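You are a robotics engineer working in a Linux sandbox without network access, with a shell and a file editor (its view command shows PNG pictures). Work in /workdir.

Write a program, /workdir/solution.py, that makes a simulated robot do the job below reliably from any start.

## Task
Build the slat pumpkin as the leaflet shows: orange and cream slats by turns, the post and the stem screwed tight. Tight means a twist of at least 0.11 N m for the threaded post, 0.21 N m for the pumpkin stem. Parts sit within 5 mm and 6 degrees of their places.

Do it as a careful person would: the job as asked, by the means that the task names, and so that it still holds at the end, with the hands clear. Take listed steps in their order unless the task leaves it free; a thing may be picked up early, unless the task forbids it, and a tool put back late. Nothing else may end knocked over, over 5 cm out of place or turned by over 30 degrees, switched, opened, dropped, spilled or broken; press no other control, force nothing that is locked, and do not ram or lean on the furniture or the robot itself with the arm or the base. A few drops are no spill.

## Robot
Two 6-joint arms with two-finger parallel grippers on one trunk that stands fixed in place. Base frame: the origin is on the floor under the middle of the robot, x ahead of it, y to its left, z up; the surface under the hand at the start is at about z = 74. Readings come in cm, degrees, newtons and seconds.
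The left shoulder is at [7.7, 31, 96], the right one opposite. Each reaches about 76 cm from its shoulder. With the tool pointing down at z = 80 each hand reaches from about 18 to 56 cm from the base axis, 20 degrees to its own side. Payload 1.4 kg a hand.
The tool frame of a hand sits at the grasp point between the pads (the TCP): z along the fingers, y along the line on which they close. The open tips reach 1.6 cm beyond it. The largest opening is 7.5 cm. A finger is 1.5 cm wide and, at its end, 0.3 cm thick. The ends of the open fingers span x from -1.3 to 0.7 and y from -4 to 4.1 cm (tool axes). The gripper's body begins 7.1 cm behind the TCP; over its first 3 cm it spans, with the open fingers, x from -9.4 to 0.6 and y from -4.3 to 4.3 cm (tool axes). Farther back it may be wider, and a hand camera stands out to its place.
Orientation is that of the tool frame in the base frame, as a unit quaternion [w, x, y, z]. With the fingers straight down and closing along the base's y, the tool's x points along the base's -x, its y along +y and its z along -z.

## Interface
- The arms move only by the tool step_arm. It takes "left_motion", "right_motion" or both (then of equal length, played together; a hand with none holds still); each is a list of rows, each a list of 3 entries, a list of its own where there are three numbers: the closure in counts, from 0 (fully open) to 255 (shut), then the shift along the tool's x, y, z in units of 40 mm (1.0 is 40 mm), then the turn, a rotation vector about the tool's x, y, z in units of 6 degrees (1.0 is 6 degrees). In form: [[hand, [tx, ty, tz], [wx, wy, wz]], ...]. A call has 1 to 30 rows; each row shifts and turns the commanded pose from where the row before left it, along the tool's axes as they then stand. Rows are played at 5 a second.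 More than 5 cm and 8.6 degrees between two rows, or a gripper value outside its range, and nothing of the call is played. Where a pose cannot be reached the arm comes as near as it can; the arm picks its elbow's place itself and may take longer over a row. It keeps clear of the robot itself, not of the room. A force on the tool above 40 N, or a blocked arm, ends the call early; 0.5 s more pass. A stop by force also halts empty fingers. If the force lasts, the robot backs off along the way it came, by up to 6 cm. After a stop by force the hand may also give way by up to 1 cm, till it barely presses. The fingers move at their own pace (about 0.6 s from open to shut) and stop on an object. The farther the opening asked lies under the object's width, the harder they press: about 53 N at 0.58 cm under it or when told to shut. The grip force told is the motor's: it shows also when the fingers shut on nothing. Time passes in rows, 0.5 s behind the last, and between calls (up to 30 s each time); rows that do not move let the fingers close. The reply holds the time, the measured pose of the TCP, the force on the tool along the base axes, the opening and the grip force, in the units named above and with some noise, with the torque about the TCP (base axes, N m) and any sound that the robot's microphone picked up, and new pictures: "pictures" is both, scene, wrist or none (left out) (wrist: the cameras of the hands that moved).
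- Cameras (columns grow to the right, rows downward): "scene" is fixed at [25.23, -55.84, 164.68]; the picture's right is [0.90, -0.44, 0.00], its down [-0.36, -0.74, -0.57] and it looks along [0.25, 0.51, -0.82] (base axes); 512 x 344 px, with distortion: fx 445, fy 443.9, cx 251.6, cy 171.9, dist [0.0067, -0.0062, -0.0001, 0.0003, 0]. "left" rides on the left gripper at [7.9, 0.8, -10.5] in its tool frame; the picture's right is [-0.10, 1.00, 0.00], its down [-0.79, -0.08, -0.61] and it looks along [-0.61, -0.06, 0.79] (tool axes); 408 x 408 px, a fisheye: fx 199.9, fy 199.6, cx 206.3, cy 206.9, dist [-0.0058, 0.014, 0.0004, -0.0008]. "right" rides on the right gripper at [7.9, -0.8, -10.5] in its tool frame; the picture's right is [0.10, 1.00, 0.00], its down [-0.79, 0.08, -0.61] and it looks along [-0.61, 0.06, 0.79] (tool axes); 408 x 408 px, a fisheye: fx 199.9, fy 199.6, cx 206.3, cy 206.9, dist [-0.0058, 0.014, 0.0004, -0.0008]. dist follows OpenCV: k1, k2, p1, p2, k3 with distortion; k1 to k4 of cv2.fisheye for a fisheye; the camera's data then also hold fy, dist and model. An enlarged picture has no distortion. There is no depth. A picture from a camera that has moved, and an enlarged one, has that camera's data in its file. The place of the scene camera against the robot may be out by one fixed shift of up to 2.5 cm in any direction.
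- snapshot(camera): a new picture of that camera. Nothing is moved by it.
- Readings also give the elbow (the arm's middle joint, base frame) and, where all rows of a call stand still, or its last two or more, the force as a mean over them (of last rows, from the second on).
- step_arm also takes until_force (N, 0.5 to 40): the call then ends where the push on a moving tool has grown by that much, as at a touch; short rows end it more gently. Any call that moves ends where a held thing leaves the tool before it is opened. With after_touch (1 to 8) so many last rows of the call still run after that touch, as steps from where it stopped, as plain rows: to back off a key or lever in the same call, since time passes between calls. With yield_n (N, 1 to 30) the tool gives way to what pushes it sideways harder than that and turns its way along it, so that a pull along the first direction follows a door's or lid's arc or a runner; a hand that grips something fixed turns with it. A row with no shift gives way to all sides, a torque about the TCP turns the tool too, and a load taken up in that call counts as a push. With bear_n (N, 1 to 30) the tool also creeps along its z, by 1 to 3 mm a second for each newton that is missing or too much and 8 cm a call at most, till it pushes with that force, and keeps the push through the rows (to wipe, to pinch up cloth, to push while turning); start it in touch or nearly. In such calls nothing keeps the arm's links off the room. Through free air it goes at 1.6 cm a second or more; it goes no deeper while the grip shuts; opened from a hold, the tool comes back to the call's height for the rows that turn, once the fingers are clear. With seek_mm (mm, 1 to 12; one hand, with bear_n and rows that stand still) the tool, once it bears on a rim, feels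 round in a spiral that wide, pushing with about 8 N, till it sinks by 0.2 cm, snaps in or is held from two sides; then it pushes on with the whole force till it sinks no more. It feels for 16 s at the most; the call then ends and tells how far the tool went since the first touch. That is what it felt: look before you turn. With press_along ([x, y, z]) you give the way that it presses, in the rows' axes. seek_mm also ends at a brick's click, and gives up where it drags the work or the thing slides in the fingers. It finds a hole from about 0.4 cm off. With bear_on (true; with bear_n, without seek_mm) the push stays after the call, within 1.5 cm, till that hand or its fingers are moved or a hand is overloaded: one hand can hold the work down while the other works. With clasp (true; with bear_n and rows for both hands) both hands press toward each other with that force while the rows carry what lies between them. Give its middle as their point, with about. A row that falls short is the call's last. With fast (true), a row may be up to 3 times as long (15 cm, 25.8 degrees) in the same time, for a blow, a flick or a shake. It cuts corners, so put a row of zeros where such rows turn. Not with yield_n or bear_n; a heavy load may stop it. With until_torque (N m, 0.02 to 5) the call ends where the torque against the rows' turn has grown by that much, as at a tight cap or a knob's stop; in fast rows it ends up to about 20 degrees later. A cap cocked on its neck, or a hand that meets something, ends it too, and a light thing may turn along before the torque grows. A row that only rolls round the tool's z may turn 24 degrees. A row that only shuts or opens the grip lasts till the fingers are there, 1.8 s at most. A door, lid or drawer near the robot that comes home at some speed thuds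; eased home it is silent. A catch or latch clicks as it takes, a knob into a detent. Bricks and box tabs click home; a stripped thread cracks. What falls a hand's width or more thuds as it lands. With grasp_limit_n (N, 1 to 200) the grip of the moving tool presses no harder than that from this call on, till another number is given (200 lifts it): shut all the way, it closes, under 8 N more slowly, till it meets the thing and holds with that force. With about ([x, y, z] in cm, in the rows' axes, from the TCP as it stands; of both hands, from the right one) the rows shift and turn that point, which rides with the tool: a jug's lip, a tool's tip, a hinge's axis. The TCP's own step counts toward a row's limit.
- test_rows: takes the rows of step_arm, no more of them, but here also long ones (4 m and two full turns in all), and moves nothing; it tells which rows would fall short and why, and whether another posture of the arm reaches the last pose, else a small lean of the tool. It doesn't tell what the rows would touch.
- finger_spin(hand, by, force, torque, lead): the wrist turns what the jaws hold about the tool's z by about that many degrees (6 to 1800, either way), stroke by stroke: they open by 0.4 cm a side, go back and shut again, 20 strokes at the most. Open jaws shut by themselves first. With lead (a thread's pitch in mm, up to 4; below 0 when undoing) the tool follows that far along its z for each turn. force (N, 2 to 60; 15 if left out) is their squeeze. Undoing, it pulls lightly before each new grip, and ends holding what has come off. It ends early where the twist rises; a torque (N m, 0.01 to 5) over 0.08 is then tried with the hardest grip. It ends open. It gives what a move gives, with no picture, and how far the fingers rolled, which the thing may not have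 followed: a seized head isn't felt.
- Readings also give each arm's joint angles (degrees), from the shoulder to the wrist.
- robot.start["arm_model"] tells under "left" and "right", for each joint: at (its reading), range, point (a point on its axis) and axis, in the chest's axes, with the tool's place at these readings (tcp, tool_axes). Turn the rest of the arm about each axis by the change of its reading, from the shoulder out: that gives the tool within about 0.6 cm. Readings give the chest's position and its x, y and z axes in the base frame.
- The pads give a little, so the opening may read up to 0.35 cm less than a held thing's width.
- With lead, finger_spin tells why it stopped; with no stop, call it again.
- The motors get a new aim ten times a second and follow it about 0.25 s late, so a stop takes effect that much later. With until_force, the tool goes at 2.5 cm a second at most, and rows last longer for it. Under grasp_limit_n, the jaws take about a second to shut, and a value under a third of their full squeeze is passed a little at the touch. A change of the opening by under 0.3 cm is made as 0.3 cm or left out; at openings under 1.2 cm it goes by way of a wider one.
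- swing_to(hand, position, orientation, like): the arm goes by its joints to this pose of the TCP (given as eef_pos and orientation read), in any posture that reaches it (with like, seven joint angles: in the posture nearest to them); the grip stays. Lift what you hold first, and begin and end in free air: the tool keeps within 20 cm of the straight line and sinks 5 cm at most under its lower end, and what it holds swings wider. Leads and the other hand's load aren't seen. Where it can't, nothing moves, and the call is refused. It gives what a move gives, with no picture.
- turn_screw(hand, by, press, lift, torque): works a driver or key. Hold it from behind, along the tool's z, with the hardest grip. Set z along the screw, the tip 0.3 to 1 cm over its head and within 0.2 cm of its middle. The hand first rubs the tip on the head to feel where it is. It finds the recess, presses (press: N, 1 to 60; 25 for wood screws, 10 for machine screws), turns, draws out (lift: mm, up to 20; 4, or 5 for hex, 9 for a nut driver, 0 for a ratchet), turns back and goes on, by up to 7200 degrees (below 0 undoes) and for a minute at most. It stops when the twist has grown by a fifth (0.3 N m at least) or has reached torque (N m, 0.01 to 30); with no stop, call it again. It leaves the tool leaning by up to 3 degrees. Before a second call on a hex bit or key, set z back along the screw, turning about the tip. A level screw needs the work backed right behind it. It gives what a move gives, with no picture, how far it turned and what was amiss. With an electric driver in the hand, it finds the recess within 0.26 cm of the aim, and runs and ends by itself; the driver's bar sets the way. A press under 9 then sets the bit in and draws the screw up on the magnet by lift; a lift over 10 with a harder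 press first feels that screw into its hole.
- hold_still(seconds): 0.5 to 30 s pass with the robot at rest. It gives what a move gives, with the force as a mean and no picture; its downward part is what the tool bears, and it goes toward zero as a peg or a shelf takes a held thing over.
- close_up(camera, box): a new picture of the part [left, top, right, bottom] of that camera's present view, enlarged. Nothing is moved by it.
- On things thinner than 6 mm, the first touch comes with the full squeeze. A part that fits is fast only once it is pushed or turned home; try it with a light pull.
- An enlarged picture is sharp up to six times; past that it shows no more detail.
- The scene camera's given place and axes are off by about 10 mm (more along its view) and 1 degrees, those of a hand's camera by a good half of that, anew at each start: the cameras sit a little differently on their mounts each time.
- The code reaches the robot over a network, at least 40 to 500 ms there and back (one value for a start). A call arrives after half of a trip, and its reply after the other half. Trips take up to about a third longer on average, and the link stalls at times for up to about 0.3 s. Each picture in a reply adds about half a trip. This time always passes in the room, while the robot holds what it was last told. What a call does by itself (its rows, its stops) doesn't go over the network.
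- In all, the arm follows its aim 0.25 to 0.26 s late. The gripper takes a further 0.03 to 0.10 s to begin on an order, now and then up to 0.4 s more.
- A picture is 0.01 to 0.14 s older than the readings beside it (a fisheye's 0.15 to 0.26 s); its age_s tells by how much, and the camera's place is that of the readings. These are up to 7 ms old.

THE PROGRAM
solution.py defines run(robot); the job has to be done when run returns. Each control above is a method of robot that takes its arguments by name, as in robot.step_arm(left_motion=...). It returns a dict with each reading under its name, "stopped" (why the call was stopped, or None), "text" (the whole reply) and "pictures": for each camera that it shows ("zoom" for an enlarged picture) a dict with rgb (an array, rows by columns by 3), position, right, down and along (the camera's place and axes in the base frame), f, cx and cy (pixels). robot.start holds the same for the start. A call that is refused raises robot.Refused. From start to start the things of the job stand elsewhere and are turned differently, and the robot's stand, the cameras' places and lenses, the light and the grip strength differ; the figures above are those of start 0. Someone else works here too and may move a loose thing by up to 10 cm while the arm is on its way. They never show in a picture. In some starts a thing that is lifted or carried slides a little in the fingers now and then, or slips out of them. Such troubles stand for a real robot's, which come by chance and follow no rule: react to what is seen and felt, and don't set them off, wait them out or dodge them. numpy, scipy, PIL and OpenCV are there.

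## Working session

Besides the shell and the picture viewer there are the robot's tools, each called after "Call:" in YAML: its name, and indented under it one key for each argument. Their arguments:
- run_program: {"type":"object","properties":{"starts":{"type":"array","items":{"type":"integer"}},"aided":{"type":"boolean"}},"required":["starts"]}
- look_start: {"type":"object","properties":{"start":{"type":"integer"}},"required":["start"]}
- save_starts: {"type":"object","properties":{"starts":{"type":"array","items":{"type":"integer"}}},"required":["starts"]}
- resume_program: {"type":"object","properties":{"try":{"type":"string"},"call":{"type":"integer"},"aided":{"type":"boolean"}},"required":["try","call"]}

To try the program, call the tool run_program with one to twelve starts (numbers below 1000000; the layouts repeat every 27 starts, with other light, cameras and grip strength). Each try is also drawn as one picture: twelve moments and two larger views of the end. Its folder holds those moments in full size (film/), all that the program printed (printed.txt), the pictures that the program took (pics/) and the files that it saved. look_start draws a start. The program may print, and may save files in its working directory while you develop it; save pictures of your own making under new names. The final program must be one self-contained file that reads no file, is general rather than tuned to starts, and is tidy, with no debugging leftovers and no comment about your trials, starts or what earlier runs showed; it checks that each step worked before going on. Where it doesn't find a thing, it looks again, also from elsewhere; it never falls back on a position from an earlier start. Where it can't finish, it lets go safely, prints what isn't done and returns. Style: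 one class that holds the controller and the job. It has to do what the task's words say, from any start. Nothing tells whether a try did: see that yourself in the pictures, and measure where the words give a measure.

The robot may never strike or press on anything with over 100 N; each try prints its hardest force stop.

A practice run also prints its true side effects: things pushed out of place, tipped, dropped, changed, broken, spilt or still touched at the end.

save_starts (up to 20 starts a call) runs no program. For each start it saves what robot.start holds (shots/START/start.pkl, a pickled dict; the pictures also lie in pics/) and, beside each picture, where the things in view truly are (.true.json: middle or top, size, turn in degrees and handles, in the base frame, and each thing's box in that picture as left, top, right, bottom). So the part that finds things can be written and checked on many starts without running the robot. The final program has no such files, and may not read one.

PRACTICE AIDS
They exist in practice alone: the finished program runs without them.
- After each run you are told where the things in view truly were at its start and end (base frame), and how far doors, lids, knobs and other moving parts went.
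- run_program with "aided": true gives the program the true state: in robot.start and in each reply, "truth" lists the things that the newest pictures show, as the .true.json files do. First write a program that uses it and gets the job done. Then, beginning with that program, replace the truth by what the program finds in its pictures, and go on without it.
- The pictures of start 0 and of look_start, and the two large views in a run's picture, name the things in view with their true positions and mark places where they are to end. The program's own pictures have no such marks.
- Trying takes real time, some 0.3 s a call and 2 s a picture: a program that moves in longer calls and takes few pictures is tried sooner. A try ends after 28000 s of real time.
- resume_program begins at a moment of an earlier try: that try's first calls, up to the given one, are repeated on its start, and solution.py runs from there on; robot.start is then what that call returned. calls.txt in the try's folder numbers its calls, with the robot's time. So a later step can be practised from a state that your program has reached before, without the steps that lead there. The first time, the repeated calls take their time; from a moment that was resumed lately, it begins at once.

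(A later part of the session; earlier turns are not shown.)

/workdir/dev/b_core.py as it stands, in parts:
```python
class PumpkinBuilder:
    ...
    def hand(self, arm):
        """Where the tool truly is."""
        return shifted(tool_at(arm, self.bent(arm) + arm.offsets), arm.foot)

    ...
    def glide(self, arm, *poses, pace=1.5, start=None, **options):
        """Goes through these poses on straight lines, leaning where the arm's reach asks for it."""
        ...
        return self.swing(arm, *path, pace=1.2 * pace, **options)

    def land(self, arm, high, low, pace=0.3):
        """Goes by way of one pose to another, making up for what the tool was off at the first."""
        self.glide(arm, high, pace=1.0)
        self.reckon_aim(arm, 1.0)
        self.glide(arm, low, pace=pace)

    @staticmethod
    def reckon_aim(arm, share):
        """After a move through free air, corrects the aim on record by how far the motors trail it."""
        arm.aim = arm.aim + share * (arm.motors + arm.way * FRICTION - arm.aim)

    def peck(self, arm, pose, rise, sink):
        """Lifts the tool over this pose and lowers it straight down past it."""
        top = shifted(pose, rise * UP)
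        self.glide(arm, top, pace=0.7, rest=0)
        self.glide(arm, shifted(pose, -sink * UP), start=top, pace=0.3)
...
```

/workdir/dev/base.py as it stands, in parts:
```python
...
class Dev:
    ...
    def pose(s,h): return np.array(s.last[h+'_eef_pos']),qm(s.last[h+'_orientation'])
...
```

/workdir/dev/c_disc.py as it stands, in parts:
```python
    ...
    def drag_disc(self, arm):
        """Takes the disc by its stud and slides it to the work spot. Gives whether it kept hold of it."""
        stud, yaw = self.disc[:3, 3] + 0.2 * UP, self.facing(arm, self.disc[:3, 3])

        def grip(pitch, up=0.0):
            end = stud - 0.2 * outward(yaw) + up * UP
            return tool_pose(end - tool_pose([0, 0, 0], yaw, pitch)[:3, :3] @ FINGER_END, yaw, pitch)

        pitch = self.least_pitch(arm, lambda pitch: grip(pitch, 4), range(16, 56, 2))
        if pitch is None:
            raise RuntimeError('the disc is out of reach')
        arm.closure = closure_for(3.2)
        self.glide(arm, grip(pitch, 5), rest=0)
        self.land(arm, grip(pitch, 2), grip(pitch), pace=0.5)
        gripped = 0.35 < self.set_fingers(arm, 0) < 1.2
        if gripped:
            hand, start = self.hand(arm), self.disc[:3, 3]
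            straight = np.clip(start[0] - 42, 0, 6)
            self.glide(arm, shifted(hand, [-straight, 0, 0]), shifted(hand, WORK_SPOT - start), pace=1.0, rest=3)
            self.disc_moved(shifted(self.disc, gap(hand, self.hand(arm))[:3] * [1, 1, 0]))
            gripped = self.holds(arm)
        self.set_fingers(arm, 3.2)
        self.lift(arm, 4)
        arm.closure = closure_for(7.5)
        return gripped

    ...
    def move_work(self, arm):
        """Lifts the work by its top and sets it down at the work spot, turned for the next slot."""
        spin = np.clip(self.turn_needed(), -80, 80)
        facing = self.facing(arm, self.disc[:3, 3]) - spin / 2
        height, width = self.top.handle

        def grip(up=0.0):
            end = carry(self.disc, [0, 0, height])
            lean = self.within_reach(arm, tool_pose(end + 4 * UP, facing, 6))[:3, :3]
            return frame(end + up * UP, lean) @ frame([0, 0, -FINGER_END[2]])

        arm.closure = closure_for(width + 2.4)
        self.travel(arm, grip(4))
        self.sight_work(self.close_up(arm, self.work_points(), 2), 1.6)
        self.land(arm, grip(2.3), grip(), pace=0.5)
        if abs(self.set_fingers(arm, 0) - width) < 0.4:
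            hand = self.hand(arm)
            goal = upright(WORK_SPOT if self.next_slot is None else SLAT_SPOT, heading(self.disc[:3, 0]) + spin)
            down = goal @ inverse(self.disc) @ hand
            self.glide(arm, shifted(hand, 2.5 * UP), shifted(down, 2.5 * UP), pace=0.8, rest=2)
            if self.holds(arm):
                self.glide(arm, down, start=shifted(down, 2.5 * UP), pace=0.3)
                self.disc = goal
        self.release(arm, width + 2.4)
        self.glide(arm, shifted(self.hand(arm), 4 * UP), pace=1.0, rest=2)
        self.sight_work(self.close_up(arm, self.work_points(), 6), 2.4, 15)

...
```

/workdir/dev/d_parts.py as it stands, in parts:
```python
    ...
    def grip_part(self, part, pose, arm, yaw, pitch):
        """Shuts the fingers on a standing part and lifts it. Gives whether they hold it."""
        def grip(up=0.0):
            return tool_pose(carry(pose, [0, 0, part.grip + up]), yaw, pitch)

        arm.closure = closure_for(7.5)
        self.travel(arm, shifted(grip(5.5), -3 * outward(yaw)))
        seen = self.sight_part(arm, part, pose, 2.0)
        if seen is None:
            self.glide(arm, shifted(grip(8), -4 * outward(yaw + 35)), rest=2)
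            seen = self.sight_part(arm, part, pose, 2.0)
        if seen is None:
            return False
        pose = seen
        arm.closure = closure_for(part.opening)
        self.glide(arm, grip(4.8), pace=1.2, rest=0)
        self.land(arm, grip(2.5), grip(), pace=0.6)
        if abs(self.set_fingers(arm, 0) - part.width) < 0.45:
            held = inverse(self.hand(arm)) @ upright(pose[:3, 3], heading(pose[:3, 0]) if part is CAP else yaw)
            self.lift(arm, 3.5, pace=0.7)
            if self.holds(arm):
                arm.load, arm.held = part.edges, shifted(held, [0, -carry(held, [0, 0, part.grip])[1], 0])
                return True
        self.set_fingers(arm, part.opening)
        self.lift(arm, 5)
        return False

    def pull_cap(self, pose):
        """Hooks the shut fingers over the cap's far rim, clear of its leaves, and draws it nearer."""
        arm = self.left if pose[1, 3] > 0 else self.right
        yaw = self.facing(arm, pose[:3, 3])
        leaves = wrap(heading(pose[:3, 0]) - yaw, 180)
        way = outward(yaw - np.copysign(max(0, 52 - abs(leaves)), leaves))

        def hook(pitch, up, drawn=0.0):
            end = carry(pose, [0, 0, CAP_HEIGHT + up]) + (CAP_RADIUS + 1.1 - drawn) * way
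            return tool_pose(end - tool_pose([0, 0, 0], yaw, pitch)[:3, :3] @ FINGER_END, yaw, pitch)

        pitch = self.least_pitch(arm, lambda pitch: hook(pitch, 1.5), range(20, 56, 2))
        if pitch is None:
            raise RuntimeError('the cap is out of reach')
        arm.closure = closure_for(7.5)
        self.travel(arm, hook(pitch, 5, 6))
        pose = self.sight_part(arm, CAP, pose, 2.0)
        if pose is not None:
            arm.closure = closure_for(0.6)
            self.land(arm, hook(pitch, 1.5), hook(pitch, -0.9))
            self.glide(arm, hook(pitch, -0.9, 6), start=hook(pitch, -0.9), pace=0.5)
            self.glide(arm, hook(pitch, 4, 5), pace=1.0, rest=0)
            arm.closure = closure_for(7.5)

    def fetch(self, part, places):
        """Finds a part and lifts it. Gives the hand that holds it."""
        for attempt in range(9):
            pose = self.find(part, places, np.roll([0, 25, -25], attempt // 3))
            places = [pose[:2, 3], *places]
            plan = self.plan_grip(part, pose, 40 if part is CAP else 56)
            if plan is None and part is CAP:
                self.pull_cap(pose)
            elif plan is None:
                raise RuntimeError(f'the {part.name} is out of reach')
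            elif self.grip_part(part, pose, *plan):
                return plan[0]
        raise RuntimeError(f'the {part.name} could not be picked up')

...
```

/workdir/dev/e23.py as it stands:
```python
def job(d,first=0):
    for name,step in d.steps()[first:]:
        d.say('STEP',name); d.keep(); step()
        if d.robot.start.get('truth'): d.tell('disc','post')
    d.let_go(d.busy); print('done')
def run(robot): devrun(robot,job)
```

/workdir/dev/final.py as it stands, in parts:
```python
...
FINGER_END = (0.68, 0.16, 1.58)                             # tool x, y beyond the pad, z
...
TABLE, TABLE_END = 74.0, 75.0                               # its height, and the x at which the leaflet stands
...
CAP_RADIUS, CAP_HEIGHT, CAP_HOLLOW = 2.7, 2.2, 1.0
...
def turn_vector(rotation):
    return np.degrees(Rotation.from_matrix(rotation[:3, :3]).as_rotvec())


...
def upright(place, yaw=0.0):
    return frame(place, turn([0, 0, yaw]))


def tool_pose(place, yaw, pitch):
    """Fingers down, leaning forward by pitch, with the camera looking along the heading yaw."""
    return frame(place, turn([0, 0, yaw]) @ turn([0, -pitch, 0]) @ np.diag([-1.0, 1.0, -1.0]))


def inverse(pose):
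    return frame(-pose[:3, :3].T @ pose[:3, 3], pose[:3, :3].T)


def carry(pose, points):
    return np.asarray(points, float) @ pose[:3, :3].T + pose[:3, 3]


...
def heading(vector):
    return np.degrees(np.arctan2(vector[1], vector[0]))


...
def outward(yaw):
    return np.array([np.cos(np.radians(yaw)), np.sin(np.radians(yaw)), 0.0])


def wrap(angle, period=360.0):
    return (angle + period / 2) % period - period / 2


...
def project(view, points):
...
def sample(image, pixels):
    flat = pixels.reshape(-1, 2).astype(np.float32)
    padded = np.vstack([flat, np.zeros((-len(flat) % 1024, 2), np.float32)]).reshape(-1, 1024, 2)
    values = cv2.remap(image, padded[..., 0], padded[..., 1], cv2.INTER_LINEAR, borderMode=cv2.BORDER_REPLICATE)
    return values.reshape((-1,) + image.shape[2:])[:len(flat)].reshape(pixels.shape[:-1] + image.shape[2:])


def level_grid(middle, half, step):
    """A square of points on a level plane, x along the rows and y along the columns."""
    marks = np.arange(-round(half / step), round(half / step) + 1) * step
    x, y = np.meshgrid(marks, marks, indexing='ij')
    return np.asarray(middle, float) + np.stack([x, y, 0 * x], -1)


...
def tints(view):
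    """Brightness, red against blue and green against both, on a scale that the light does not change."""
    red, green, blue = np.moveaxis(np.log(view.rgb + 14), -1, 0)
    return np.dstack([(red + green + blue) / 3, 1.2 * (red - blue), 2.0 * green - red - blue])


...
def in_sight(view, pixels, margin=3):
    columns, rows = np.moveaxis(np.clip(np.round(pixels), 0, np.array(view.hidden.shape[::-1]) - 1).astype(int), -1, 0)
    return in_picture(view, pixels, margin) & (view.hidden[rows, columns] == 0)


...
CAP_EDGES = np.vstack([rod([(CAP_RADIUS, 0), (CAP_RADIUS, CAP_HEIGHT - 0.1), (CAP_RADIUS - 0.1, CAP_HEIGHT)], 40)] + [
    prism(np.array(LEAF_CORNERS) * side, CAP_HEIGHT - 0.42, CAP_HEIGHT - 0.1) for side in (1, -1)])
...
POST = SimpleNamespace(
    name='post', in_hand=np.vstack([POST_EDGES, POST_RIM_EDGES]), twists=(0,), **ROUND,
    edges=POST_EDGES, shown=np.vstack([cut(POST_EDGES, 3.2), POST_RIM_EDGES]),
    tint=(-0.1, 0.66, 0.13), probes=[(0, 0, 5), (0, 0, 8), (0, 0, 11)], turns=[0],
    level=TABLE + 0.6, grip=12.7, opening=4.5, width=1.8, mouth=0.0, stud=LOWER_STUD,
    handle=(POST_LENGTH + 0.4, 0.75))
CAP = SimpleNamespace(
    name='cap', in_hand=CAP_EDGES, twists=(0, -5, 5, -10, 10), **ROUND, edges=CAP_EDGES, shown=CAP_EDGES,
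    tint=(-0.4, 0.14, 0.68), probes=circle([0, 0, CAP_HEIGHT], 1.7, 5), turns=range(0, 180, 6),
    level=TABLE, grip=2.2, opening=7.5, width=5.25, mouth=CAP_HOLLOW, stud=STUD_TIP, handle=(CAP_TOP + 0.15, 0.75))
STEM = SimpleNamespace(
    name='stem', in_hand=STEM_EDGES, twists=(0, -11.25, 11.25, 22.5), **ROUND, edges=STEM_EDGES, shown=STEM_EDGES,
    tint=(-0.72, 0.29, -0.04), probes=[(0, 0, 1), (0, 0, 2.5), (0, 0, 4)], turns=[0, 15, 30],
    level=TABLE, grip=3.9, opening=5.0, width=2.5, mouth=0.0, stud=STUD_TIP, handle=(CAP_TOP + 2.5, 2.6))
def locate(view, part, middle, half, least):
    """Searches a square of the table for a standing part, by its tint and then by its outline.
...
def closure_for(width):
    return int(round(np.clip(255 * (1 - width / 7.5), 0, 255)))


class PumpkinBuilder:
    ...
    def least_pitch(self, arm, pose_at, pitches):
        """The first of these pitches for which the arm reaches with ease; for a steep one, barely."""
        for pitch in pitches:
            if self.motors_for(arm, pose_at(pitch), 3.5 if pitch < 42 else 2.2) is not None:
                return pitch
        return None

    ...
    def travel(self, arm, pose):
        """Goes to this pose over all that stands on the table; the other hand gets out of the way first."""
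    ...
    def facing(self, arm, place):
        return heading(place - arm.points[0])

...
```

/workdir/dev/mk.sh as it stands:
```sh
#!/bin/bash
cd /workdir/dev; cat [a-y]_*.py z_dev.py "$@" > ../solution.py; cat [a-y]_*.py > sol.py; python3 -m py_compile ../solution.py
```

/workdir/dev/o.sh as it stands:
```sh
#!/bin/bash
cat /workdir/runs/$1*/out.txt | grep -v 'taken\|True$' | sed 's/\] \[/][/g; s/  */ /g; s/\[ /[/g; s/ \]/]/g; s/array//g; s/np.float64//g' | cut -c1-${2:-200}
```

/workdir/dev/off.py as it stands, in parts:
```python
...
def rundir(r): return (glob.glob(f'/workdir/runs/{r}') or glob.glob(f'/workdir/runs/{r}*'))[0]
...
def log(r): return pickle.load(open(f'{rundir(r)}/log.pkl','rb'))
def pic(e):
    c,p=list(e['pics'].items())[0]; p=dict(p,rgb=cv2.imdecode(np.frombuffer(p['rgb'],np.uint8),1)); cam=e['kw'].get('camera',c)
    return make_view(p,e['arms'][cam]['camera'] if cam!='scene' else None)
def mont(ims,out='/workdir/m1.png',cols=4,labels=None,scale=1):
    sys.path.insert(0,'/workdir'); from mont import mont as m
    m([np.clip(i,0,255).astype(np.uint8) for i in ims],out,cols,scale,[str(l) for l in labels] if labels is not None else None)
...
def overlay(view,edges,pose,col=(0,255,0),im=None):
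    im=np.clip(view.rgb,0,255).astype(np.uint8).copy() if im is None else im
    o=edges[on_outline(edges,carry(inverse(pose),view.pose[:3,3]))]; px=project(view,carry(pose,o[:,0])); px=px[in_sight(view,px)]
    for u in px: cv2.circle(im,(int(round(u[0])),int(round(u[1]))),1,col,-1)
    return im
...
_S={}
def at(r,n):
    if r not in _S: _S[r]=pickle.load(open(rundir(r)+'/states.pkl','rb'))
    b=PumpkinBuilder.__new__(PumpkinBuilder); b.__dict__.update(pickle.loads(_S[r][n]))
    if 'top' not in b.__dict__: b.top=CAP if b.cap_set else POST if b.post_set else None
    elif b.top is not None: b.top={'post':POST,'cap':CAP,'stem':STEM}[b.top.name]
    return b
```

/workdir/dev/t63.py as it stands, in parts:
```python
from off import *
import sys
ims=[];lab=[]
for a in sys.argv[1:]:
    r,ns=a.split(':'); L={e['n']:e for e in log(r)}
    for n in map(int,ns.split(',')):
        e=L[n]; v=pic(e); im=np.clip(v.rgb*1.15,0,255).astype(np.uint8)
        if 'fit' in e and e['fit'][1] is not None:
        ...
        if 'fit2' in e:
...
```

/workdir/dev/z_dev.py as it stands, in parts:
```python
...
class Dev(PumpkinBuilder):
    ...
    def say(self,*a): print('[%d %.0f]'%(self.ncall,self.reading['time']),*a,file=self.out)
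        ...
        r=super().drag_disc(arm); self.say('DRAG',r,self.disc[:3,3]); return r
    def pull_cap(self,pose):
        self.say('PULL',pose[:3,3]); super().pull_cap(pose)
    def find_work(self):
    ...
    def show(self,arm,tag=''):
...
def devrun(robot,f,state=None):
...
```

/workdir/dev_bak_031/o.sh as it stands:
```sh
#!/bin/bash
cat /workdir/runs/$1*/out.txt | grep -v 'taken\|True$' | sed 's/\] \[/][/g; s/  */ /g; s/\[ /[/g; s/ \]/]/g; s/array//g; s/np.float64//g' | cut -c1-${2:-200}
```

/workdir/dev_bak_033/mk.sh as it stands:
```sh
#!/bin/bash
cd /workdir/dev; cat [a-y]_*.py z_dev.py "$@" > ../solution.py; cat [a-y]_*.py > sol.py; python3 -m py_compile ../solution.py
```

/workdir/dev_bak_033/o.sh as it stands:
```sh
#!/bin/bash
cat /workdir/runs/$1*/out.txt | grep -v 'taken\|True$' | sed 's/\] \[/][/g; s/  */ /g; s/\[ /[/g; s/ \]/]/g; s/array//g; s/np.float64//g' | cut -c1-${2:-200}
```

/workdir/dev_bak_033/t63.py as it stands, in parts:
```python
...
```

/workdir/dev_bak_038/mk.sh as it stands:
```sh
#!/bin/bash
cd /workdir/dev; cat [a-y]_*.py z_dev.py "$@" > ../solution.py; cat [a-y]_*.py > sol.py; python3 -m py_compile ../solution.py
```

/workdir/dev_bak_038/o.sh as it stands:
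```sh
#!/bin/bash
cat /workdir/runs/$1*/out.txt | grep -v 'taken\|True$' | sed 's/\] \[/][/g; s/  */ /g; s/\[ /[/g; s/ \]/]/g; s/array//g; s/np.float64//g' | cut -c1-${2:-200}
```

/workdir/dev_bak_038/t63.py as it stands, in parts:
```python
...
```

```bash
cd /workdir/dev; python3 - <<'E'
s=open('d_parts.py').read()
old=s[s.index("    def pull_cap"):s.index("        arm.closure = closure_for(7.5)\n        self.travel(arm, hook(pitch, 5, 6))")]
new='''    def pull_cap(self, pose):
        """Hooks the shut fingers over the cap's far rim, clear of its leaves, and draws it nearer.

        Where the rim is hard to reach, they hook behind the near leaf, which also turns the cap.
        """
        def hook(pitch, up, drawn=0.0):
            end = carry(pose, [0, 0, CAP_HEIGHT + up]) + catch - drawn * way
            return tool_pose(end - tool_pose([0, 0, 0], yaw, pitch)[:3, :3] @ FINGER_END, yaw, pitch)

        arm = self.left if pose[1, 3] > 0 else self.right
        yaw = self.facing(arm, pose[:3, 3])
        leaves = wrap(heading(pose[:3, 0]) - yaw, 180)
        way = outward(yaw - np.copysign(max(0, 52 - abs(leaves)), leaves))
        catch = (CAP_RADIUS + 1.1) * way
        pitch = self.least_pitch(arm, lambda pitch: hook(pitch, 1.5), range(20, 50 if abs(leaves) > 25 else 58, 2))
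        if pitch is None:
            across = leaves - np.copysign(90, leaves)
            way, catch = outward(yaw + across / 2), 2.6 * outward(yaw + across) - 4.6 * outward(yaw + leaves)
            pitch = self.least_pitch(arm, lambda pitch: hook(pitch, 1.5), range(20, 58, 2))
        if pitch is None:
            raise RuntimeError('the cap is out of reach')
'''
s=s.replace(old,new)
s=s.replace("40 if part is CAP else 56","40 if part is CAP else 58").replace("for attempt in range(9):\n            pose = self.find","for attempt in range(12):\n            pose = self.find")
open('d_parts.py','w').write(s)
E
cat e24.py e25.py e27.py; for r in 037_start40 039_start60 039_start66 039_start71; do grep -h 'STEP the leaf\|PULL\|GRIP cap' ../runs/$r/out.txt; done
```

```text
def job(d):
    d.place_disc(); d.say('STEP post'); d.keep(); d.fit_post(); d.tell('disc','post'); d.let_go()
def run(robot): devrun(robot,job)
def job(d):
    arm=d.busy; held=d.held
    for k in range(2):
        hand=d.hand(arm)
        d.close_up(arm, carry(hand @ held, SLAT_EDGES[:,0]), 10)
        d.close_up(arm, carry(hand @ held, [[x,y,z] for x,z in ((1.12,11.5),(5.5,13.6)) for y in (-1,1)]), 6)
        d.close_up(arm, carry(hand @ held, [[x, y, 0] for x in (-1.5, 3.8) for y in (-2, 2)]), 6)
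        d.call('snapshot',camera=arm.name)
        if k==0: d.travel(arm, d.within_reach(arm, d.slat_over(d.slot_pose(9), held, 3.0, 0, CLEAR-DISC_TOP)))
def run(robot): devrun(robot,job,('031_start16',443))
def displace(d,arm,to):
    keep=d.disc.copy(); old=WORK_SPOT.copy(); WORK_SPOT[:2]=to
    d.move_work(arm); WORK_SPOT[:]=old; d.tell('disc','cap','stem'); d.disc=keep; d.say('DISPLACED')
def job(d):
    displace(d,d.left,(34,7))
    arm=d.fetch(STEM, [(61, 9), (62, -8), (62, 26), (46, 8), (62, -26), (46, -12)])
    d.persist(d.start_thread, arm, STEM); d.tell('disc','cap','stem')
    displace(d,arm,(24,-7))
    d.persist(d.screw_tight, arm, STEM, CAP_TOP + 3.7, 0.33); d.tell('disc','cap','stem')
    d.let_go(d.busy)
def run(robot): devrun(robot,job,('035_start9',652))
[679 1296] STEP the leaf cap
[683 1306] PULL [67.72 -6.9  73.72]
[694 1334] PULL [63.35 -8.27 73.79]
[714 1383] GRIP cap right 71 24 5.18 [ 0.72 -0.    0.6 ]
[679 1090] STEP the leaf cap
[683 1099] PULL [ 71.89 -35.47  73.61]
[694 1127] PULL [ 71.67 -35.47  74.18]
[714 1173] GRIP cap right -40 34 5.24 [ 0.18 -0.    0.1 ]
[640 1148] STEP the leaf cap
[646 1160] PULL [63.2  -3.72 73.76]
[667 1216] GRIP cap left -55 38 5.08 [ 0.52 -0.    0.3 ]
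[710 1124] STEP the leaf cap
[714 1132] PULL [ 63.2  -22.81  73.69]
[734 1179] GRIP cap right -73 16 5.23 [-0.09  0.   -0.22]
```

```bash
cd /workdir/dev; ./mk.sh e23.py; cat > t92.py <<'E'
from off import *
import off
for r in sorted(glob.glob('/workdir/runs/03[789]*')):
    r=r.split('/')[-1]
    if not glob.glob(rundir(r)+'/states.pkl'): continue
    row=[]
    for l in open(rundir(r)+'/out.txt'):
        if 'GRIP' in l and 'False' not in l:
            n=int(l.split()[0][1:]); b=at(r,n+1); arm=b.left if 'left' in l else b.right
            part={'post':POST,'cap':CAP,'stem':STEM}[l.split()[3]]
            tips=carry(inverse(arm.held),[[x,0,1.58] for x in (-0.2,0.68)])
            row.append(f"{part.name} p{l.split()[6]} tip x {tips[1,0] if part is not CAP else abs(tips[1,0]):5.2f} z {tips[:,2].min():5.2f}")
    print(r[:3],r[9:],' | '.join(row)); off._S.clear()
E
python3 t92.py; ./o.sh 039_start60 130 | awk '/STEP the leaf/,/GRIP/' | cut -d' ' -f1,3-
```

```text
037 27 post p28 tip x  0.19 z 11.09 | cap p16 tip x  0.37 z  0.52 | stem p40 tip x  0.79 z  2.23
037 37 
037 38 post p34 tip x  0.24 z 10.14 | cap p32 tip x  0.03 z  0.52 | stem p42 tip x -0.19 z  0.47
037 40 post p32 tip x  0.38 z 11.23 | cap p24 tip x  0.42 z  1.33 | stem p42 tip x  0.44 z  1.82
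037 41 post p32 tip x  0.42 z 11.31 | cap p32 tip x  0.36 z  0.57 | stem p38 tip x  0.39 z  2.22
037 42 post p30 tip x  0.12 z 10.76 | cap p30 tip x  0.02 z  0.24 | stem p20 tip x -0.00 z  2.27
037 45 
037 47 post p28 tip x  0.17 z 10.96 | cap p40 tip x  0.57 z  0.26 | stem p34 tip x  0.27 z  2.22
038 37 post p30 tip x  0.28 z 11.17 | cap p34 tip x  0.14 z  0.42 | stem p16 tip x -0.24 z  2.23
038 45 post p30 tip x  0.28 z 11.03 | cap p30 tip x  0.11 z  0.54 | stem p38 tip x  0.43 z  2.10
038 48 post p28 tip x  0.10 z 11.13 | cap p32 tip x  0.19 z  0.57 | stem p18 tip x -0.30 z  1.83
038 49 post p34 tip x  0.14 z 10.59 | cap p26 tip x  0.15 z  0.50
038 50 post p26 tip x  0.06 z 10.78 | cap p34 tip x  0.22 z  0.23 | stem p22 tip x  0.39 z  2.94
038 51 post p28 tip x  0.08 z 10.83 | cap p32 tip x  0.10 z  0.38 | stem p26 tip x  0.09 z  1.92
038 52 post p32 tip x  0.45 z 11.29 | cap p24 tip x  0.32 z  0.92 | stem p42 tip x  0.84 z  2.32
038 59 post p30 tip x  0.35 z 11.30 | cap p36 tip x  0.33 z  0.64 | stem p42 tip x  0.64 z  2.17
038 62 post p30 tip x  0.22 z 11.31 | cap p24 tip x  0.09 z  0.09 | stem p24 tip x -0.15 z  1.73
038 65 post p34 tip x  0.46 z 10.89 | cap p32 tip x  0.35 z  0.24 | stem p42 tip x  1.08 z  2.34
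039 45 post p30 tip x  0.25 z 10.87 | cap p30 tip x  0.06 z  0.55 | stem p38 tip x  0.27 z  1.88
039 49 post p34 tip x  0.24 z 10.87 | cap p26 tip x  0.31 z  0.31 | stem p20 tip x -0.04 z  2.23
039 55 post p30 tip x  0.44 z 11.40 | cap p30 tip x  0.37 z  0.61 | stem p50 tip x  0.80 z  2.19
039 56 post p30 tip x  0.56 z 11.27 | cap p30 tip x  0.30 z  0.77 | stem p42 tip x  0.62 z  2.06
039 57 post p30 tip x  0.36 z 11.27 | cap p24 tip x  0.13 z  0.92 | stem p30 tip x  0.02 z  1.66
039 60 post p36 tip x  0.15 z 10.76 | cap p34 tip x  0.41 z  0.70 | stem p40 tip x  0.72 z  2.09
039 66 post p28 tip x  0.27 z 11.05 | cap p38 tip x  0.66 z  1.10 | stem p28 tip x  0.49 z  3.01
039 71 post p30 tip x  0.32 z 11.54 | cap p16 tip x  0.26 z  0.26 | stem p16 tip x -0.23 z  2.18
039 73 post p30 tip x  0.20 z 11.14 | cap p38 tip x  0.29 z  0.39 | stem p48 tip x  0.50 z  1.95
[679 STEP the leaf cap
[683 part cap (([71.89, -35.47, 73.61]), ([0.26, 0.08, 133.74]))
[683 PULL [71.89 -35.47 73.61]
[686 part cap (([72. , -35.22, 73.76]), ([0.08, 0.39, 133.36]))
[694 part cap (([71.67, -35.47, 74.18]), ([-0.31, 0.26, 131.78]))
[694 PULL [71.67 -35.47 74.18]
[697 part cap (([70.94, -35.17, 73.77]), ([0.06, 0.43, 131.6]))
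[705 part cap (([66.61, -35.19, 73.71]), ([0.22, 0.14, 129.98]))
[708 part cap (([66.58, -35.12, 73.83]), ([-0. , 0.46, 129.69]))
[714 GRIP cap right -40 34 5.24 [0.18 -0. 0.1]
```

```bash
cd /workdir/dev; cat > t93.py <<'E'
from off import *
for r,a,b_,n in (('037_start40',708,713,'right'),('039_start66',661,666,'left'),('039_start60',687,692,'right')):
    L={e['n']:e for e in log(r)}
    for k in range(a,b_+1):
        e=L[k]; A=e['arms'][n]
        if e['control']=='step_arm': print(r[9:],k,A['hand'][:3,3],'q',A['motors'].round(0),'aim-q',A['aim']-A['motors'],A['way'].astype(int))
E
python3 t93.py
```

```text
40 709 [ 58.08 -10.06  81.02] q [ 19.  68.  38.  57.  69. -50.] aim-q [-2.56 -7.32 13.56 -6.1   0.08 -2.59] [ 1  1 -1  1  1  1]
40 710 [ 57.61 -10.24  77.65] q [ 19.  68.  44.  51.  70. -50.] aim-q [ 0.41 -0.99 -4.32  5.18  0.64  0.62] [-1  1  1 -1  1 -1]
40 711 [58.12 -9.88 76.86] q [ 19.  69.  45.  48.  69. -50.] aim-q [-0.6   0.13 -0.11  2.28  1.27 -1.03] [ 1  1  1 -1 -1  1]
40 712 [58.18 -9.86 76.83] q [ 19.  69.  45.  48.  69. -50.] aim-q [ 0.09  1.04  1.79 -1.28 -0.05  0.02] [ 1  1  1 -1 -1  1]
40 713 [58.18 -9.85 76.83] q [ 19.  69.  45.  48.  69. -50.] aim-q [ 0.08  1.04  1.79 -1.27 -0.05  0.01] [ 1  1  1 -1 -1  1]
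66 662 [58.19 -5.08 81.33] q [ 32.  69.  39.  33.  75. -18.] aim-q [ 0.1  -8.95 20.51 -9.85  1.16  0.27] [ 1  1 -1  1 -1  1]
66 663 [58.11 -4.96 78.71] q [ 32.  71.  43.  29.  76. -18.] aim-q [ 0.53 -0.29 -3.64  4.88 -0.59  0.59] [ 1  1  1 -1  1  1]
66 664 [58.19 -5.33 76.61] q [ 32.  73.  43.  26.  76. -17.] aim-q [-0.05 -1.54  0.34  2.46  0.33  0.16] [ 1  1  1 -1  1  1]
66 665 [58.18 -5.34 76.61] q [ 32.  73.  43.  26.  76. -17.] aim-q [ 0.24  1.01  1.1  -0.7   0.52  0.29] [ 1  1  1 -1  1  1]
66 666 [58.17 -5.36 76.61] q [ 32.  73.  43.  26.  76. -17.] aim-q [ 0.22  1.01  1.1  -0.69  0.51  0.29] [ 1  1  1 -1  1  1]
60 687 [ 76.01 -35.19  81.14] q [-4. 79. 28. 18. 89.  1.] aim-q [ -1.83 -22.55  42.12 -15.27  -0.33  -1.53] [ 1  1 -1  1  1  1]
60 688 [ 75.16 -34.84  76.82] q [-4. 83. 28. 17. 89.  0.] aim-q [ 0.5  -3.11 -0.67  1.54  1.46  0.77] [-1  1 -1  1 -1 -1]
60 689 [ 69.93 -35.27  77.43] q [-5. 62. 69. -5. 88.  0.] aim-q [  0.72  21.51 -42.06  23.06   0.3    0.18] [-1 -1  1 -1 -1 -1]
60 690 [ 68.98 -35.29  79.07] q [-5. 61. 64.  7. 89.  1.] aim-q [ -0.65   0.28   7.2  -12.08  -0.82  -0.95] [ 1 -1 -1  1  1  1]
60 691 [ 67.24 -34.79  98.39] q [-5. 55. 31. 49. 88.  0.] aim-q [  0.19   3.57  33.31 -43.71   1.17   0.48] [-1  1 -1  1 -1 -1]
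60 692 [ 54.66 -34.72 101.31] q [-6. 47. 28. 81. 88. -1.] aim-q [  0.65   2.65  10.92 -37.56  -0.42   1.19] [-1 -1  1  1  1 -1]
```

```bash
cd /workdir/dev; python3 - <<'E'
s=open('d_parts.py').read()
s=s.replace('''        self.land(arm, grip(2.5), grip(), pace=0.6)
''','''        self.land(arm, grip(2.5), grip(), pace=0.6)
        self.settle(arm, grip())
''')
s=s.replace('''            self.land(arm, hook(pitch, 1.5), hook(pitch, -0.9))
            self.glide(arm, hook(pitch, -0.9, 6), start=hook(pitch, -0.9), pace=0.5)
''','''            self.land(arm, hook(pitch, 1.5), hook(pitch, -1.1))
            self.settle(arm, hook(pitch, -1.1))
            self.glide(arm, hook(pitch, -1.5, 6), start=hook(pitch, -1.1), pace=0.5)
''')
open('d_parts.py','w').write(s)
s=open('b_core.py').read()
s=s.replace('''    @staticmethod
    def reckon_aim(''','''    def settle(self, arm, pose):
        """Where friction has left the tool too high over this pose, lowers it further."""
        for _ in range(2):
            if self.hand(arm)[2, 3] > pose[2, 3] + 0.25:
                self.reckon_aim(arm, 1.0)
                self.glide(arm, pose, pace=0.3)

    @staticmethod
    def reckon_aim(''')
open('b_core.py','w').write(s)
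s=open('c_disc.py').read()
s=s.replace('''        self.land(arm, grip(pitch, 2), grip(pitch), pace=0.5)
''','''        self.land(arm, grip(pitch, 2), grip(pitch), pace=0.5)
        self.settle(arm, grip(pitch))
''').replace('''        self.land(arm, grip(2.3), grip(), pace=0.5)
''','''        self.land(arm, grip(2.3), grip(), pace=0.5)
        self.settle(arm, grip())
''')
open('c_disc.py','w').write(s)
s=open('z_dev.py').read()
s=s.replace("    def pull_cap(self,pose):","""    def settle(self,arm,pose):
        a=self.hand(arm)[:3,3]-pose[:3,3]; super().settle(arm,pose); self.say('settle',a,self.hand(arm)[:3,3]-pose[:3,3],'pitch',round(np.degrees(np.arccos(-pose[2,2]))))
    def pull_cap(self,pose):""").replace("self.say('PULL',pose[:3,3]); super().pull_cap(pose)","self.say('PULL',pose[:3,3],round(heading(pose[:3,0]))); super().pull_cap(pose)")
open('z_dev.py','w').write(s)
E
cat > e28.py <<'E'
def job(d):
    arm = d.fetch(CAP, [(62, -22), (62, -3), (56, -36), (62, 16), (46, -20), (46, 2)]); d.show(arm); print('ok')
def run(robot): devrun(robot,job,(RUN,N))
E
echo "RUN,N='039_start60',679" > e0.py; ./mk.sh e0.py e28.py; grep -h DRAG ../runs/03[89]*/out.txt | grep -c False;  ./o.sh 039_start57 130 | awk '/^\[1[0-9] |^\[2[0-9] /'
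```

```text
2
[13 22] sd right [50.58 -2.19 77.86]
[16 26] sd right [49.28 -3.64 76.42]
[24 38] DRAG False [49.16 -3.57 76.4]
[29 46] sd right [53.88 -7.28 76.38]
```

Call:
resume_program:
  try: "039_start60"
  call: 679
  aided: true

```text
start 60: the program ran to its end; ended at 1159 s after 31 calls; force stops 0; side effects: pk crown is still touched; picture: runs/041_start60/film.png
truly, at the start (base frame, cm): slotted disc middle [43.0, 1.2, 75.8], turned -70.0 degrees; orange pumpkin slat middle [50.5, 28.7, 81.7], turned 0.0 degrees; cream pumpkin slat middle [50.5, 24.6, 81.7], turned 0.0 degrees; orange pumpkin slat middle [50.5, -26.4, 81.7], turned 0.0 degrees; cream pumpkin slat middle [50.5, 16.4, 81.7], turned 0.0 degrees; orange pumpkin slat middle [50.5, 20.5, 81.7], turned 0.0 degrees; cream pumpkin slat middle [50.5, -22.3, 81.7], turned 0.0 degrees; orange pumpkin slat middle [50.5, 12.3, 81.7], turned 0.0 degrees; cream pumpkin slat middle [50.5, -38.7, 81.7], turned 0.0 degrees; orange pumpkin slat middle [50.5, -34.6, 81.7], turned 0.0 degrees; cream pumpkin slat middle [50.5, -30.5, 81.7], turned 0.0 degrees; leaf cap middle [72.0, -34.8, 75.1], turned 134.0 degrees; threaded post middle [62.5, 15.0, 82.2], turned -90.0 degrees; pumpkin stem middle [64.7, -4.6, 76.4], turned 166.0 degrees; bow tie joiner middle [45.5, 41.9, 75.6], turned -90.0 degrees; bow tie joiner middle [45.5, 48.3, 75.6], turned -90.0 degrees
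truly, at the end (base frame, cm): slotted disc middle [28.6, 0.0, 75.8], turned 36.0 degrees; orange pumpkin slat middle [32.9, 3.1, 82.1], turned 35.0 degrees; cream pumpkin slat middle [30.2, -4.9, 82.1], turned -72.0 degrees; orange pumpkin slat middle [27.0, 5.0, 82.1], turned 108.0 degrees; cream pumpkin slat middle [24.4, -3.0, 82.1], turned -143.0 degrees; orange pumpkin slat middle [32.8, -3.1, 82.1], turned -37.0 degrees; cream pumpkin slat middle [33.9, 0.1, 82.1], turned 1.0 degrees; orange pumpkin slat middle [27.0, -4.9, 82.1], turned -108.0 degrees; cream pumpkin slat middle [24.4, 3.2, 82.1], turned 143.0 degrees; orange pumpkin slat middle [23.4, 0.1, 82.1], turned 180.0 degrees; cream pumpkin slat middle [30.3, 5.0, 82.1], turned 72.0 degrees; leaf cap middle [65.2, -34.4, 78.1], turned 129.0 degrees; threaded post middle [28.6, 0.0, 84.1], turned 34.0 degrees; pumpkin stem middle [64.7, -4.6, 76.4], turned 166.0 degrees; bow tie joiner middle [45.5, 41.9, 75.6], turned -90.0 degrees; bow tie joiner middle [45.5, 48.3, 75.6], turned -90.0 degrees
ok
```

```bash
cd /workdir/dev; ./o.sh 041 130; echo "RUN,N='037_start40',679" > e0.py; ./mk.sh e0.py e28.py
```

```text
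[683 1099] part cap (([71.99, -35.43, 73.58]), ([0.27, 0.2 , 133.72]))
[683 1099] PULL [71.99 -35.43 73.58] 134
[686 1108] part cap (([72. , -35.46, 73.79]), ([0.05, 0.39, 133.12]))
[688 1117] settle [0.18 -0.12 -0.05][0.18 -0.12 -0.05] pitch 48
[692 1127] > right hand out of reach, approached as far as the arm can: row 1 (row 1: the arm can't take that pose from this postu
[694 1127] part cap None
[701 1139] part cap (([65.28, -35. , 73.53]), ([0.47, 0.35, 128.91]))
[704 1149] part cap (([65.41, -34.82, 73.79]), ([-0.01, 0.5 , 128.58]))
[707 1154] settle [-0.27 0.22 -0.16][-0.27 0.22 -0.16] pitch 30
[710 1159] GRIP cap right -40 30 5.24 [-0.33 0. -0.13]
[710 1159] right p [65.13 -34.62 78.76] q-aim [0.15 1.61 -0.26 -0.02 -0.63 -0.11] F [-1.5, -0.4, -1.4] M [0.0, -0.07, 0.05] w 5.24
```

Call:
resume_program:
  try: "037_start40"
  call: 679
  aided: true

```text
start 40: the program ran to its end; ended at 1418 s after 46 calls; force stops 0; side effects: pk crown is still touched; picture: runs/042_start40/film.png
truly, at the start (base frame, cm): slotted disc middle [50.9, -5.5, 75.8], turned -77.0 degrees; orange pumpkin slat middle [50.5, 28.7, 81.7], turned 0.0 degrees; cream pumpkin slat middle [50.5, 24.6, 81.7], turned 0.0 degrees; orange pumpkin slat middle [50.5, -26.4, 81.7], turned 0.0 degrees; cream pumpkin slat middle [50.5, 16.4, 81.7], turned 0.0 degrees; orange pumpkin slat middle [50.5, 20.5, 81.7], turned 0.0 degrees; cream pumpkin slat middle [50.5, -22.3, 81.7], turned 0.0 degrees; orange pumpkin slat middle [50.5, 12.3, 81.7], turned 0.0 degrees; cream pumpkin slat middle [50.5, -38.7, 81.7], turned 0.0 degrees; orange pumpkin slat middle [50.5, -34.6, 81.7], turned 0.0 degrees; cream pumpkin slat middle [50.5, -30.5, 81.7], turned 0.0 degrees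; leaf cap middle [67.6, -6.2, 75.1], turned -89.0 degrees; threaded post middle [62.5, 15.0, 82.2], turned -90.0 degrees; pumpkin stem middle [65.1, 4.7, 76.4], turned -45.0 degrees; bow tie joiner middle [45.5, 41.9, 75.6], turned -90.0 degrees; bow tie joiner middle [45.5, 48.3, 75.6], turned -90.0 degrees
truly, at the end (base frame, cm): slotted disc middle [29.9, -0.3, 75.8], turned 34.0 degrees; orange pumpkin slat middle [34.2, 2.6, 82.1], turned 34.0 degrees; cream pumpkin slat middle [31.3, -5.4, 82.1], turned -74.0 degrees; orange pumpkin slat middle [28.4, 4.7, 82.1], turned 106.0 degrees; cream pumpkin slat middle [25.6, -3.3, 82.1], turned -145.0 degrees; orange pumpkin slat middle [34.0, -3.5, 82.1], turned -38.0 degrees; cream pumpkin slat middle [35.1, -0.5, 82.1], turned 0.0 degrees; orange pumpkin slat middle [28.1, -5.2, 82.1], turned -109.0 degrees; cream pumpkin slat middle [25.7, 2.9, 82.1], turned 142.0 degrees; orange pumpkin slat middle [24.7, -0.2, 82.1], turned 179.0 degrees; cream pumpkin slat middle [31.6, 4.6, 82.1], turned 71.0 degrees; leaf cap middle [64.1, -4.0, 77.6], turned -146.0 degrees; threaded post middle [29.9, -0.3, 84.1], turned 39.0 degrees; pumpkin stem middle [65.1, 4.7, 76.4], turned -45.0 degrees; leaflet middle [83.4, -5.0, 87.3], turned -90.0 degrees; bow tie joiner middle [45.5, 41.9, 75.6], turned -90.0 degrees
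ok
```

```bash
cd /workdir/dev; ./o.sh 042 130
```

```text
[683 1306] part cap (([67.72, -6.94, 73.63]), ([-0.03, 0.56, 90.27]))
[683 1306] PULL [67.72 -6.94 73.63] 90
[686 1316] part cap (([67.72, -6.51, 73.89]), ([-0.14, 0.03, 89.97]))
[688 1324] settle [0.28 0.15 0.21][0.28 0.15 0.21] pitch 44
[694 1335] part cap (([68.91, -6.63, 73.73]), ([-0.01, 0.34, 48.17]))
[694 1335] PULL [68.91 -6.63 73.73] 48
[697 1346] part cap (([68.91, -6.36, 73.85]), ([0.03, 0.13, 48.12]))
[699 1353] settle [-0.21 -0.09 -0.17][-0.21 -0.09 -0.17] pitch 40
[705 1364] part cap (([68.46, -6.21, 73.78]), ([-0.1 , 0.34, 30.71]))
[705 1364] PULL [68.46 -6.21 73.78] 31
[708 1375] part cap (([68.49, -5.94, 73.88]), ([0.07, 0. , 30.52]))
[710 1382] settle [0.28 0.15 0.24][0.28 0.15 0.24] pitch 50
[716 1394] part cap (([64.55, -4.69, 73.71]), ([0.07, 0.29, 33.43]))
[719 1405] part cap (([64.57, -4.41, 73.87]), ([-0.42, -0.21, 137.59]))
[722 1413] settle [-0.07 0.22 -0.03][-0.07 0.22 -0.03] pitch 40
[725 1418] GRIP cap right 33 40 5.05 [0.07 0. -0.11]
[725 1418] right p [64.25 -4.13 78.48] q-aim [0.17 2.26 -0.57 0.28 -0.71 0.1] F [-4.3, -2.3, -1.5] M [0.03, -0.04, -0.02] w 5.05 5
```

```bash
cd /workdir/dev; grep 'out of reach' ../runs/041*/out.txt; python3 t63.py 042_start40:708,716,719 041_start60:694,701,704
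```

```text
[692 1127]    > right hand out of reach, approached as far as the arm can: row 1 (row 1: the arm can't take that pose from this posture; short by 0.4 cm and 1.0 degrees)
```

View /workdir/m1.png

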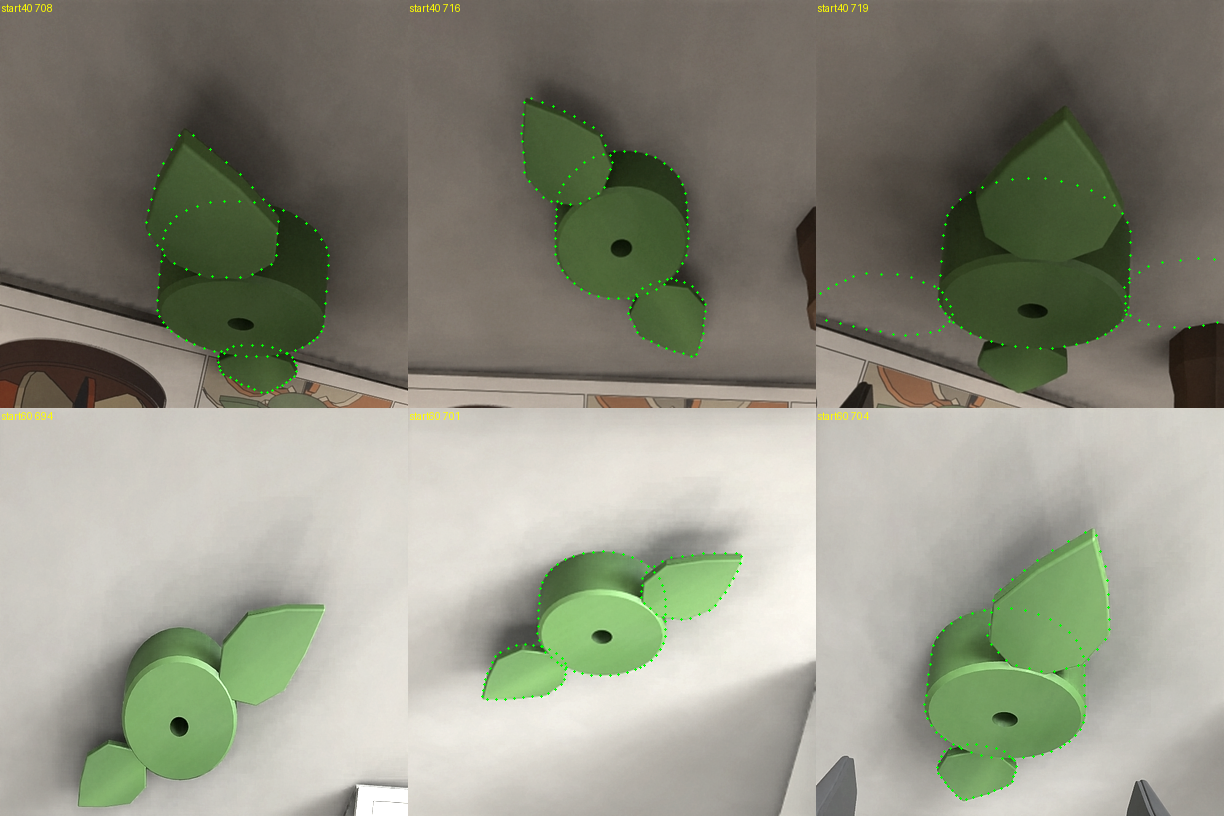

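```bash
cd /workdir/dev; cat t72.py t78.py; ls *.pkl; cat > t94.py <<'E'
from off import *
L={e['n']:e for e in log('041_start60')}
v=pic(L[693]); p=locate(v,CAP,np.array([71.99,-35.43,75]),14,0.33); print(p[:3,3],turn_vector(p), v.pose[:3,3])
v2=pic(L[694]); print(locate(v2,CAP,p[:3,3],2,0.5)); q=locate(v2,CAP,p[:3,3],6,0.3); print(q[:3,3],turn_vector(q))
print(locate(v2,CAP,p[:3,3],2,0.2))
mont([overlay(v,CAP_EDGES,p),overlay(v2,CAP_EDGES,q)],cols=2)
E
python3 t94.py
```

```text
from off import *
import os
data=[]
for d in sorted(glob.glob('/workdir/runs/0[23]*_start*')):
    r=os.path.basename(d)
    if not os.path.exists(d+'/log.pkl'): continue
    L=log(r); truth={}; last={}
    for i,e in enumerate(L):
        for t in e['reply'].get('truth') or []: truth[t['name']]=t
        if 'fit' in e and not isinstance(e['fit'][0],str):
            for part in (POST,CAP,STEM):
                if e['fit'][0].shape==part.shown.shape and np.allclose(e['fit'][0],part.shown,atol=0.01):
                    p=e['fit'][1] if e['fit'][1] is not None else last.get(part.name)
                    if p is None: print('nopose',r,e['n'],part.name); continue
                    last[part.name]=p
                    w=[x['reply'] for x in L[:i] if 'left_width' in x['reply']]
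                    cam=e['kw']['camera']; width=w[-1][cam+'_width'] if w else 7.5
                    data.append(dict(r=r,n=e['n'],part=part.name,pose=p,ok=e['fit'][1] is not None,kind='near',e={k:e[k] for k in('pics','kw','arms')},width=width))
                    if L[i-1]['control']=='close_up': data.append(dict(r=r,n=e['n']-1,part=part.name,pose=p,ok=True,kind='far',e={k:L[i-1][k] for k in('pics','kw','arms')},width=width))
pickle.dump(data,open('loc.pkl','wb')); print(len(data))
from t73 import *
from multiprocessing import Pool
def job(d):
    rng=np.random.default_rng(d['n']+7); view=getview(d)
    half=2 if d['kind']=='near' else 14
    mid=d['pose'][:3,3]+np.r_[rng.uniform(-1,1,2)*(1.2 if half==2 else 6),0]
    r=locate(view,P[d['part']],mid,half,0.0)
    return (d['part'],d['kind'],d['r'],d['n'],None if r is None else np.array([length(r[:2,3]-d['pose'][:2,3]),outline_scores(view,P[d['part']].shown,[r],0.1,True)[0]]))
with Pool(2) as p: res=p.map(job,data)
print([r for r in res if r[4] is None or r[4][0]>0.5])
for name in P:
    print(name,sorted([round(float(r[4][1]),2) for r in res if r[0]==name and r[1]=='near' and r[4] is not None])[:10])
005_start24.pkl
005_start6.pkl
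chk.pkl
held.pkl
held2.pkl
loc.pkl
nominal.pkl
[ 69.1  -35.17  74.21] [ -0.06   0.03 127.28] [ 52.41 -34.5  102.52]
None
[ 72.48 -35.28  74.08] [  0.03  -0.   172.86]
[[ -0.53  -0.85   0.    71.27]
 [  0.85  -0.53  -0.   -35.27]
 [  0.    -0.     1.    73.99]
 [  0.     0.     0.     1.  ]]
```

```bash
cd /workdir/dev; cat t73.py | head -20; cat >> t94.py <<'E'
T=upright([65.3,-35,73.8],129)
mont([overlay(v,CAP_EDGES,T,(255,0,0),overlay(v,CAP_EDGES,p)),overlay(v2,CAP_EDGES,T,(255,0,0),overlay(v2,CAP_EDGES,q))],cols=2)
for n in range(689,696): print(n,L[n]['control'],L[n]['arms']['right']['hand'][:3,3],L[n]['reply'].get('time'),len(L[n]['kw'].get('right_motion',[])))
for vv in (v,v2):
    im=cv2.GaussianBlur(tints(vv),(0,0),1.0); around=project(vv,level_grid([66,-35,TABLE],10,0.5).reshape(-1,3)); around=sample(im,around[in_sight(vv,around)]); table=np.median(around[around[:,1]<=np.median(around[:,1])],axis=0)
    print(table,sample(im,project(vv,carry(T,CAP.probes)))[:2]-table,CAP.tint)
E
python3 t94.py | tail -12
```

```text
from off import *
data=pickle.load(open('loc.pkl','rb'))
P={'post':POST,'cap':CAP,'stem':STEM}
def getview(d):
    view=pic(d['e']); hand=d['e']['arms'][d['e']['kw']['camera']]['hand']; half=d['width']/2
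    for side in (1,-1): cover(view, carry(hand, [[x, side * (half + y), z] for x, y, z in FINGER_HULL]))
    cover(view, carry(hand, [[x, y, -6.5] for x in (-9, 1) for y in (-5, 5)]))
    return view
if __name__=='__main__':
  for name in P:
    part=P[name]; rows=[]
    for d in data:
        if d['part']!=name: continue
        view=getview(d); middle=d['pose'][:3,3]; half=2 if d['kind']=='near' else 14
        image = cv2.GaussianBlur(tints(view), (0, 0), 1.0)
        around = project(view, level_grid([middle[0], middle[1], TABLE], half + 8, 0.5).reshape(-1, 3))
        around = sample(image, around[in_sight(view, around)])
        table = np.median(around[around[:, 1] <= np.median(around[:, 1])], axis=0)
        pixels = project(view, middle + part.probes)
        t=sample(image, pixels) - table
 [  0.     0.     0.     1.  ]]
689 step_arm [ 69.45 -35.46  75.98] 1121.0 15
690 step_arm [ 68.56 -35.47  78.33] 1122.9 6
691 step_arm [ 66.86 -35.    97.41] 1125.8 10
692 step_arm [ 64.55 -34.99  98.84] 1126.6 6
693 close_up [ 64.53 -34.98  98.95] None 0
694 close_up [ 64.53 -34.98  98.95] None 0
695 step_arm [ 44.45 -25.67 102.66] 1132.6 11
[5.18 0.06 0.02] [[-0.14 -0.01  0.  ]
 [-0.02 -0.    0.  ]] (-0.4, 0.14, 0.68)
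[5.23 0.05 0.02] [[ 0.01  0.   -0.  ]
 [ 0.03  0.   -0.  ]] (-0.4, 0.14, 0.68)
```

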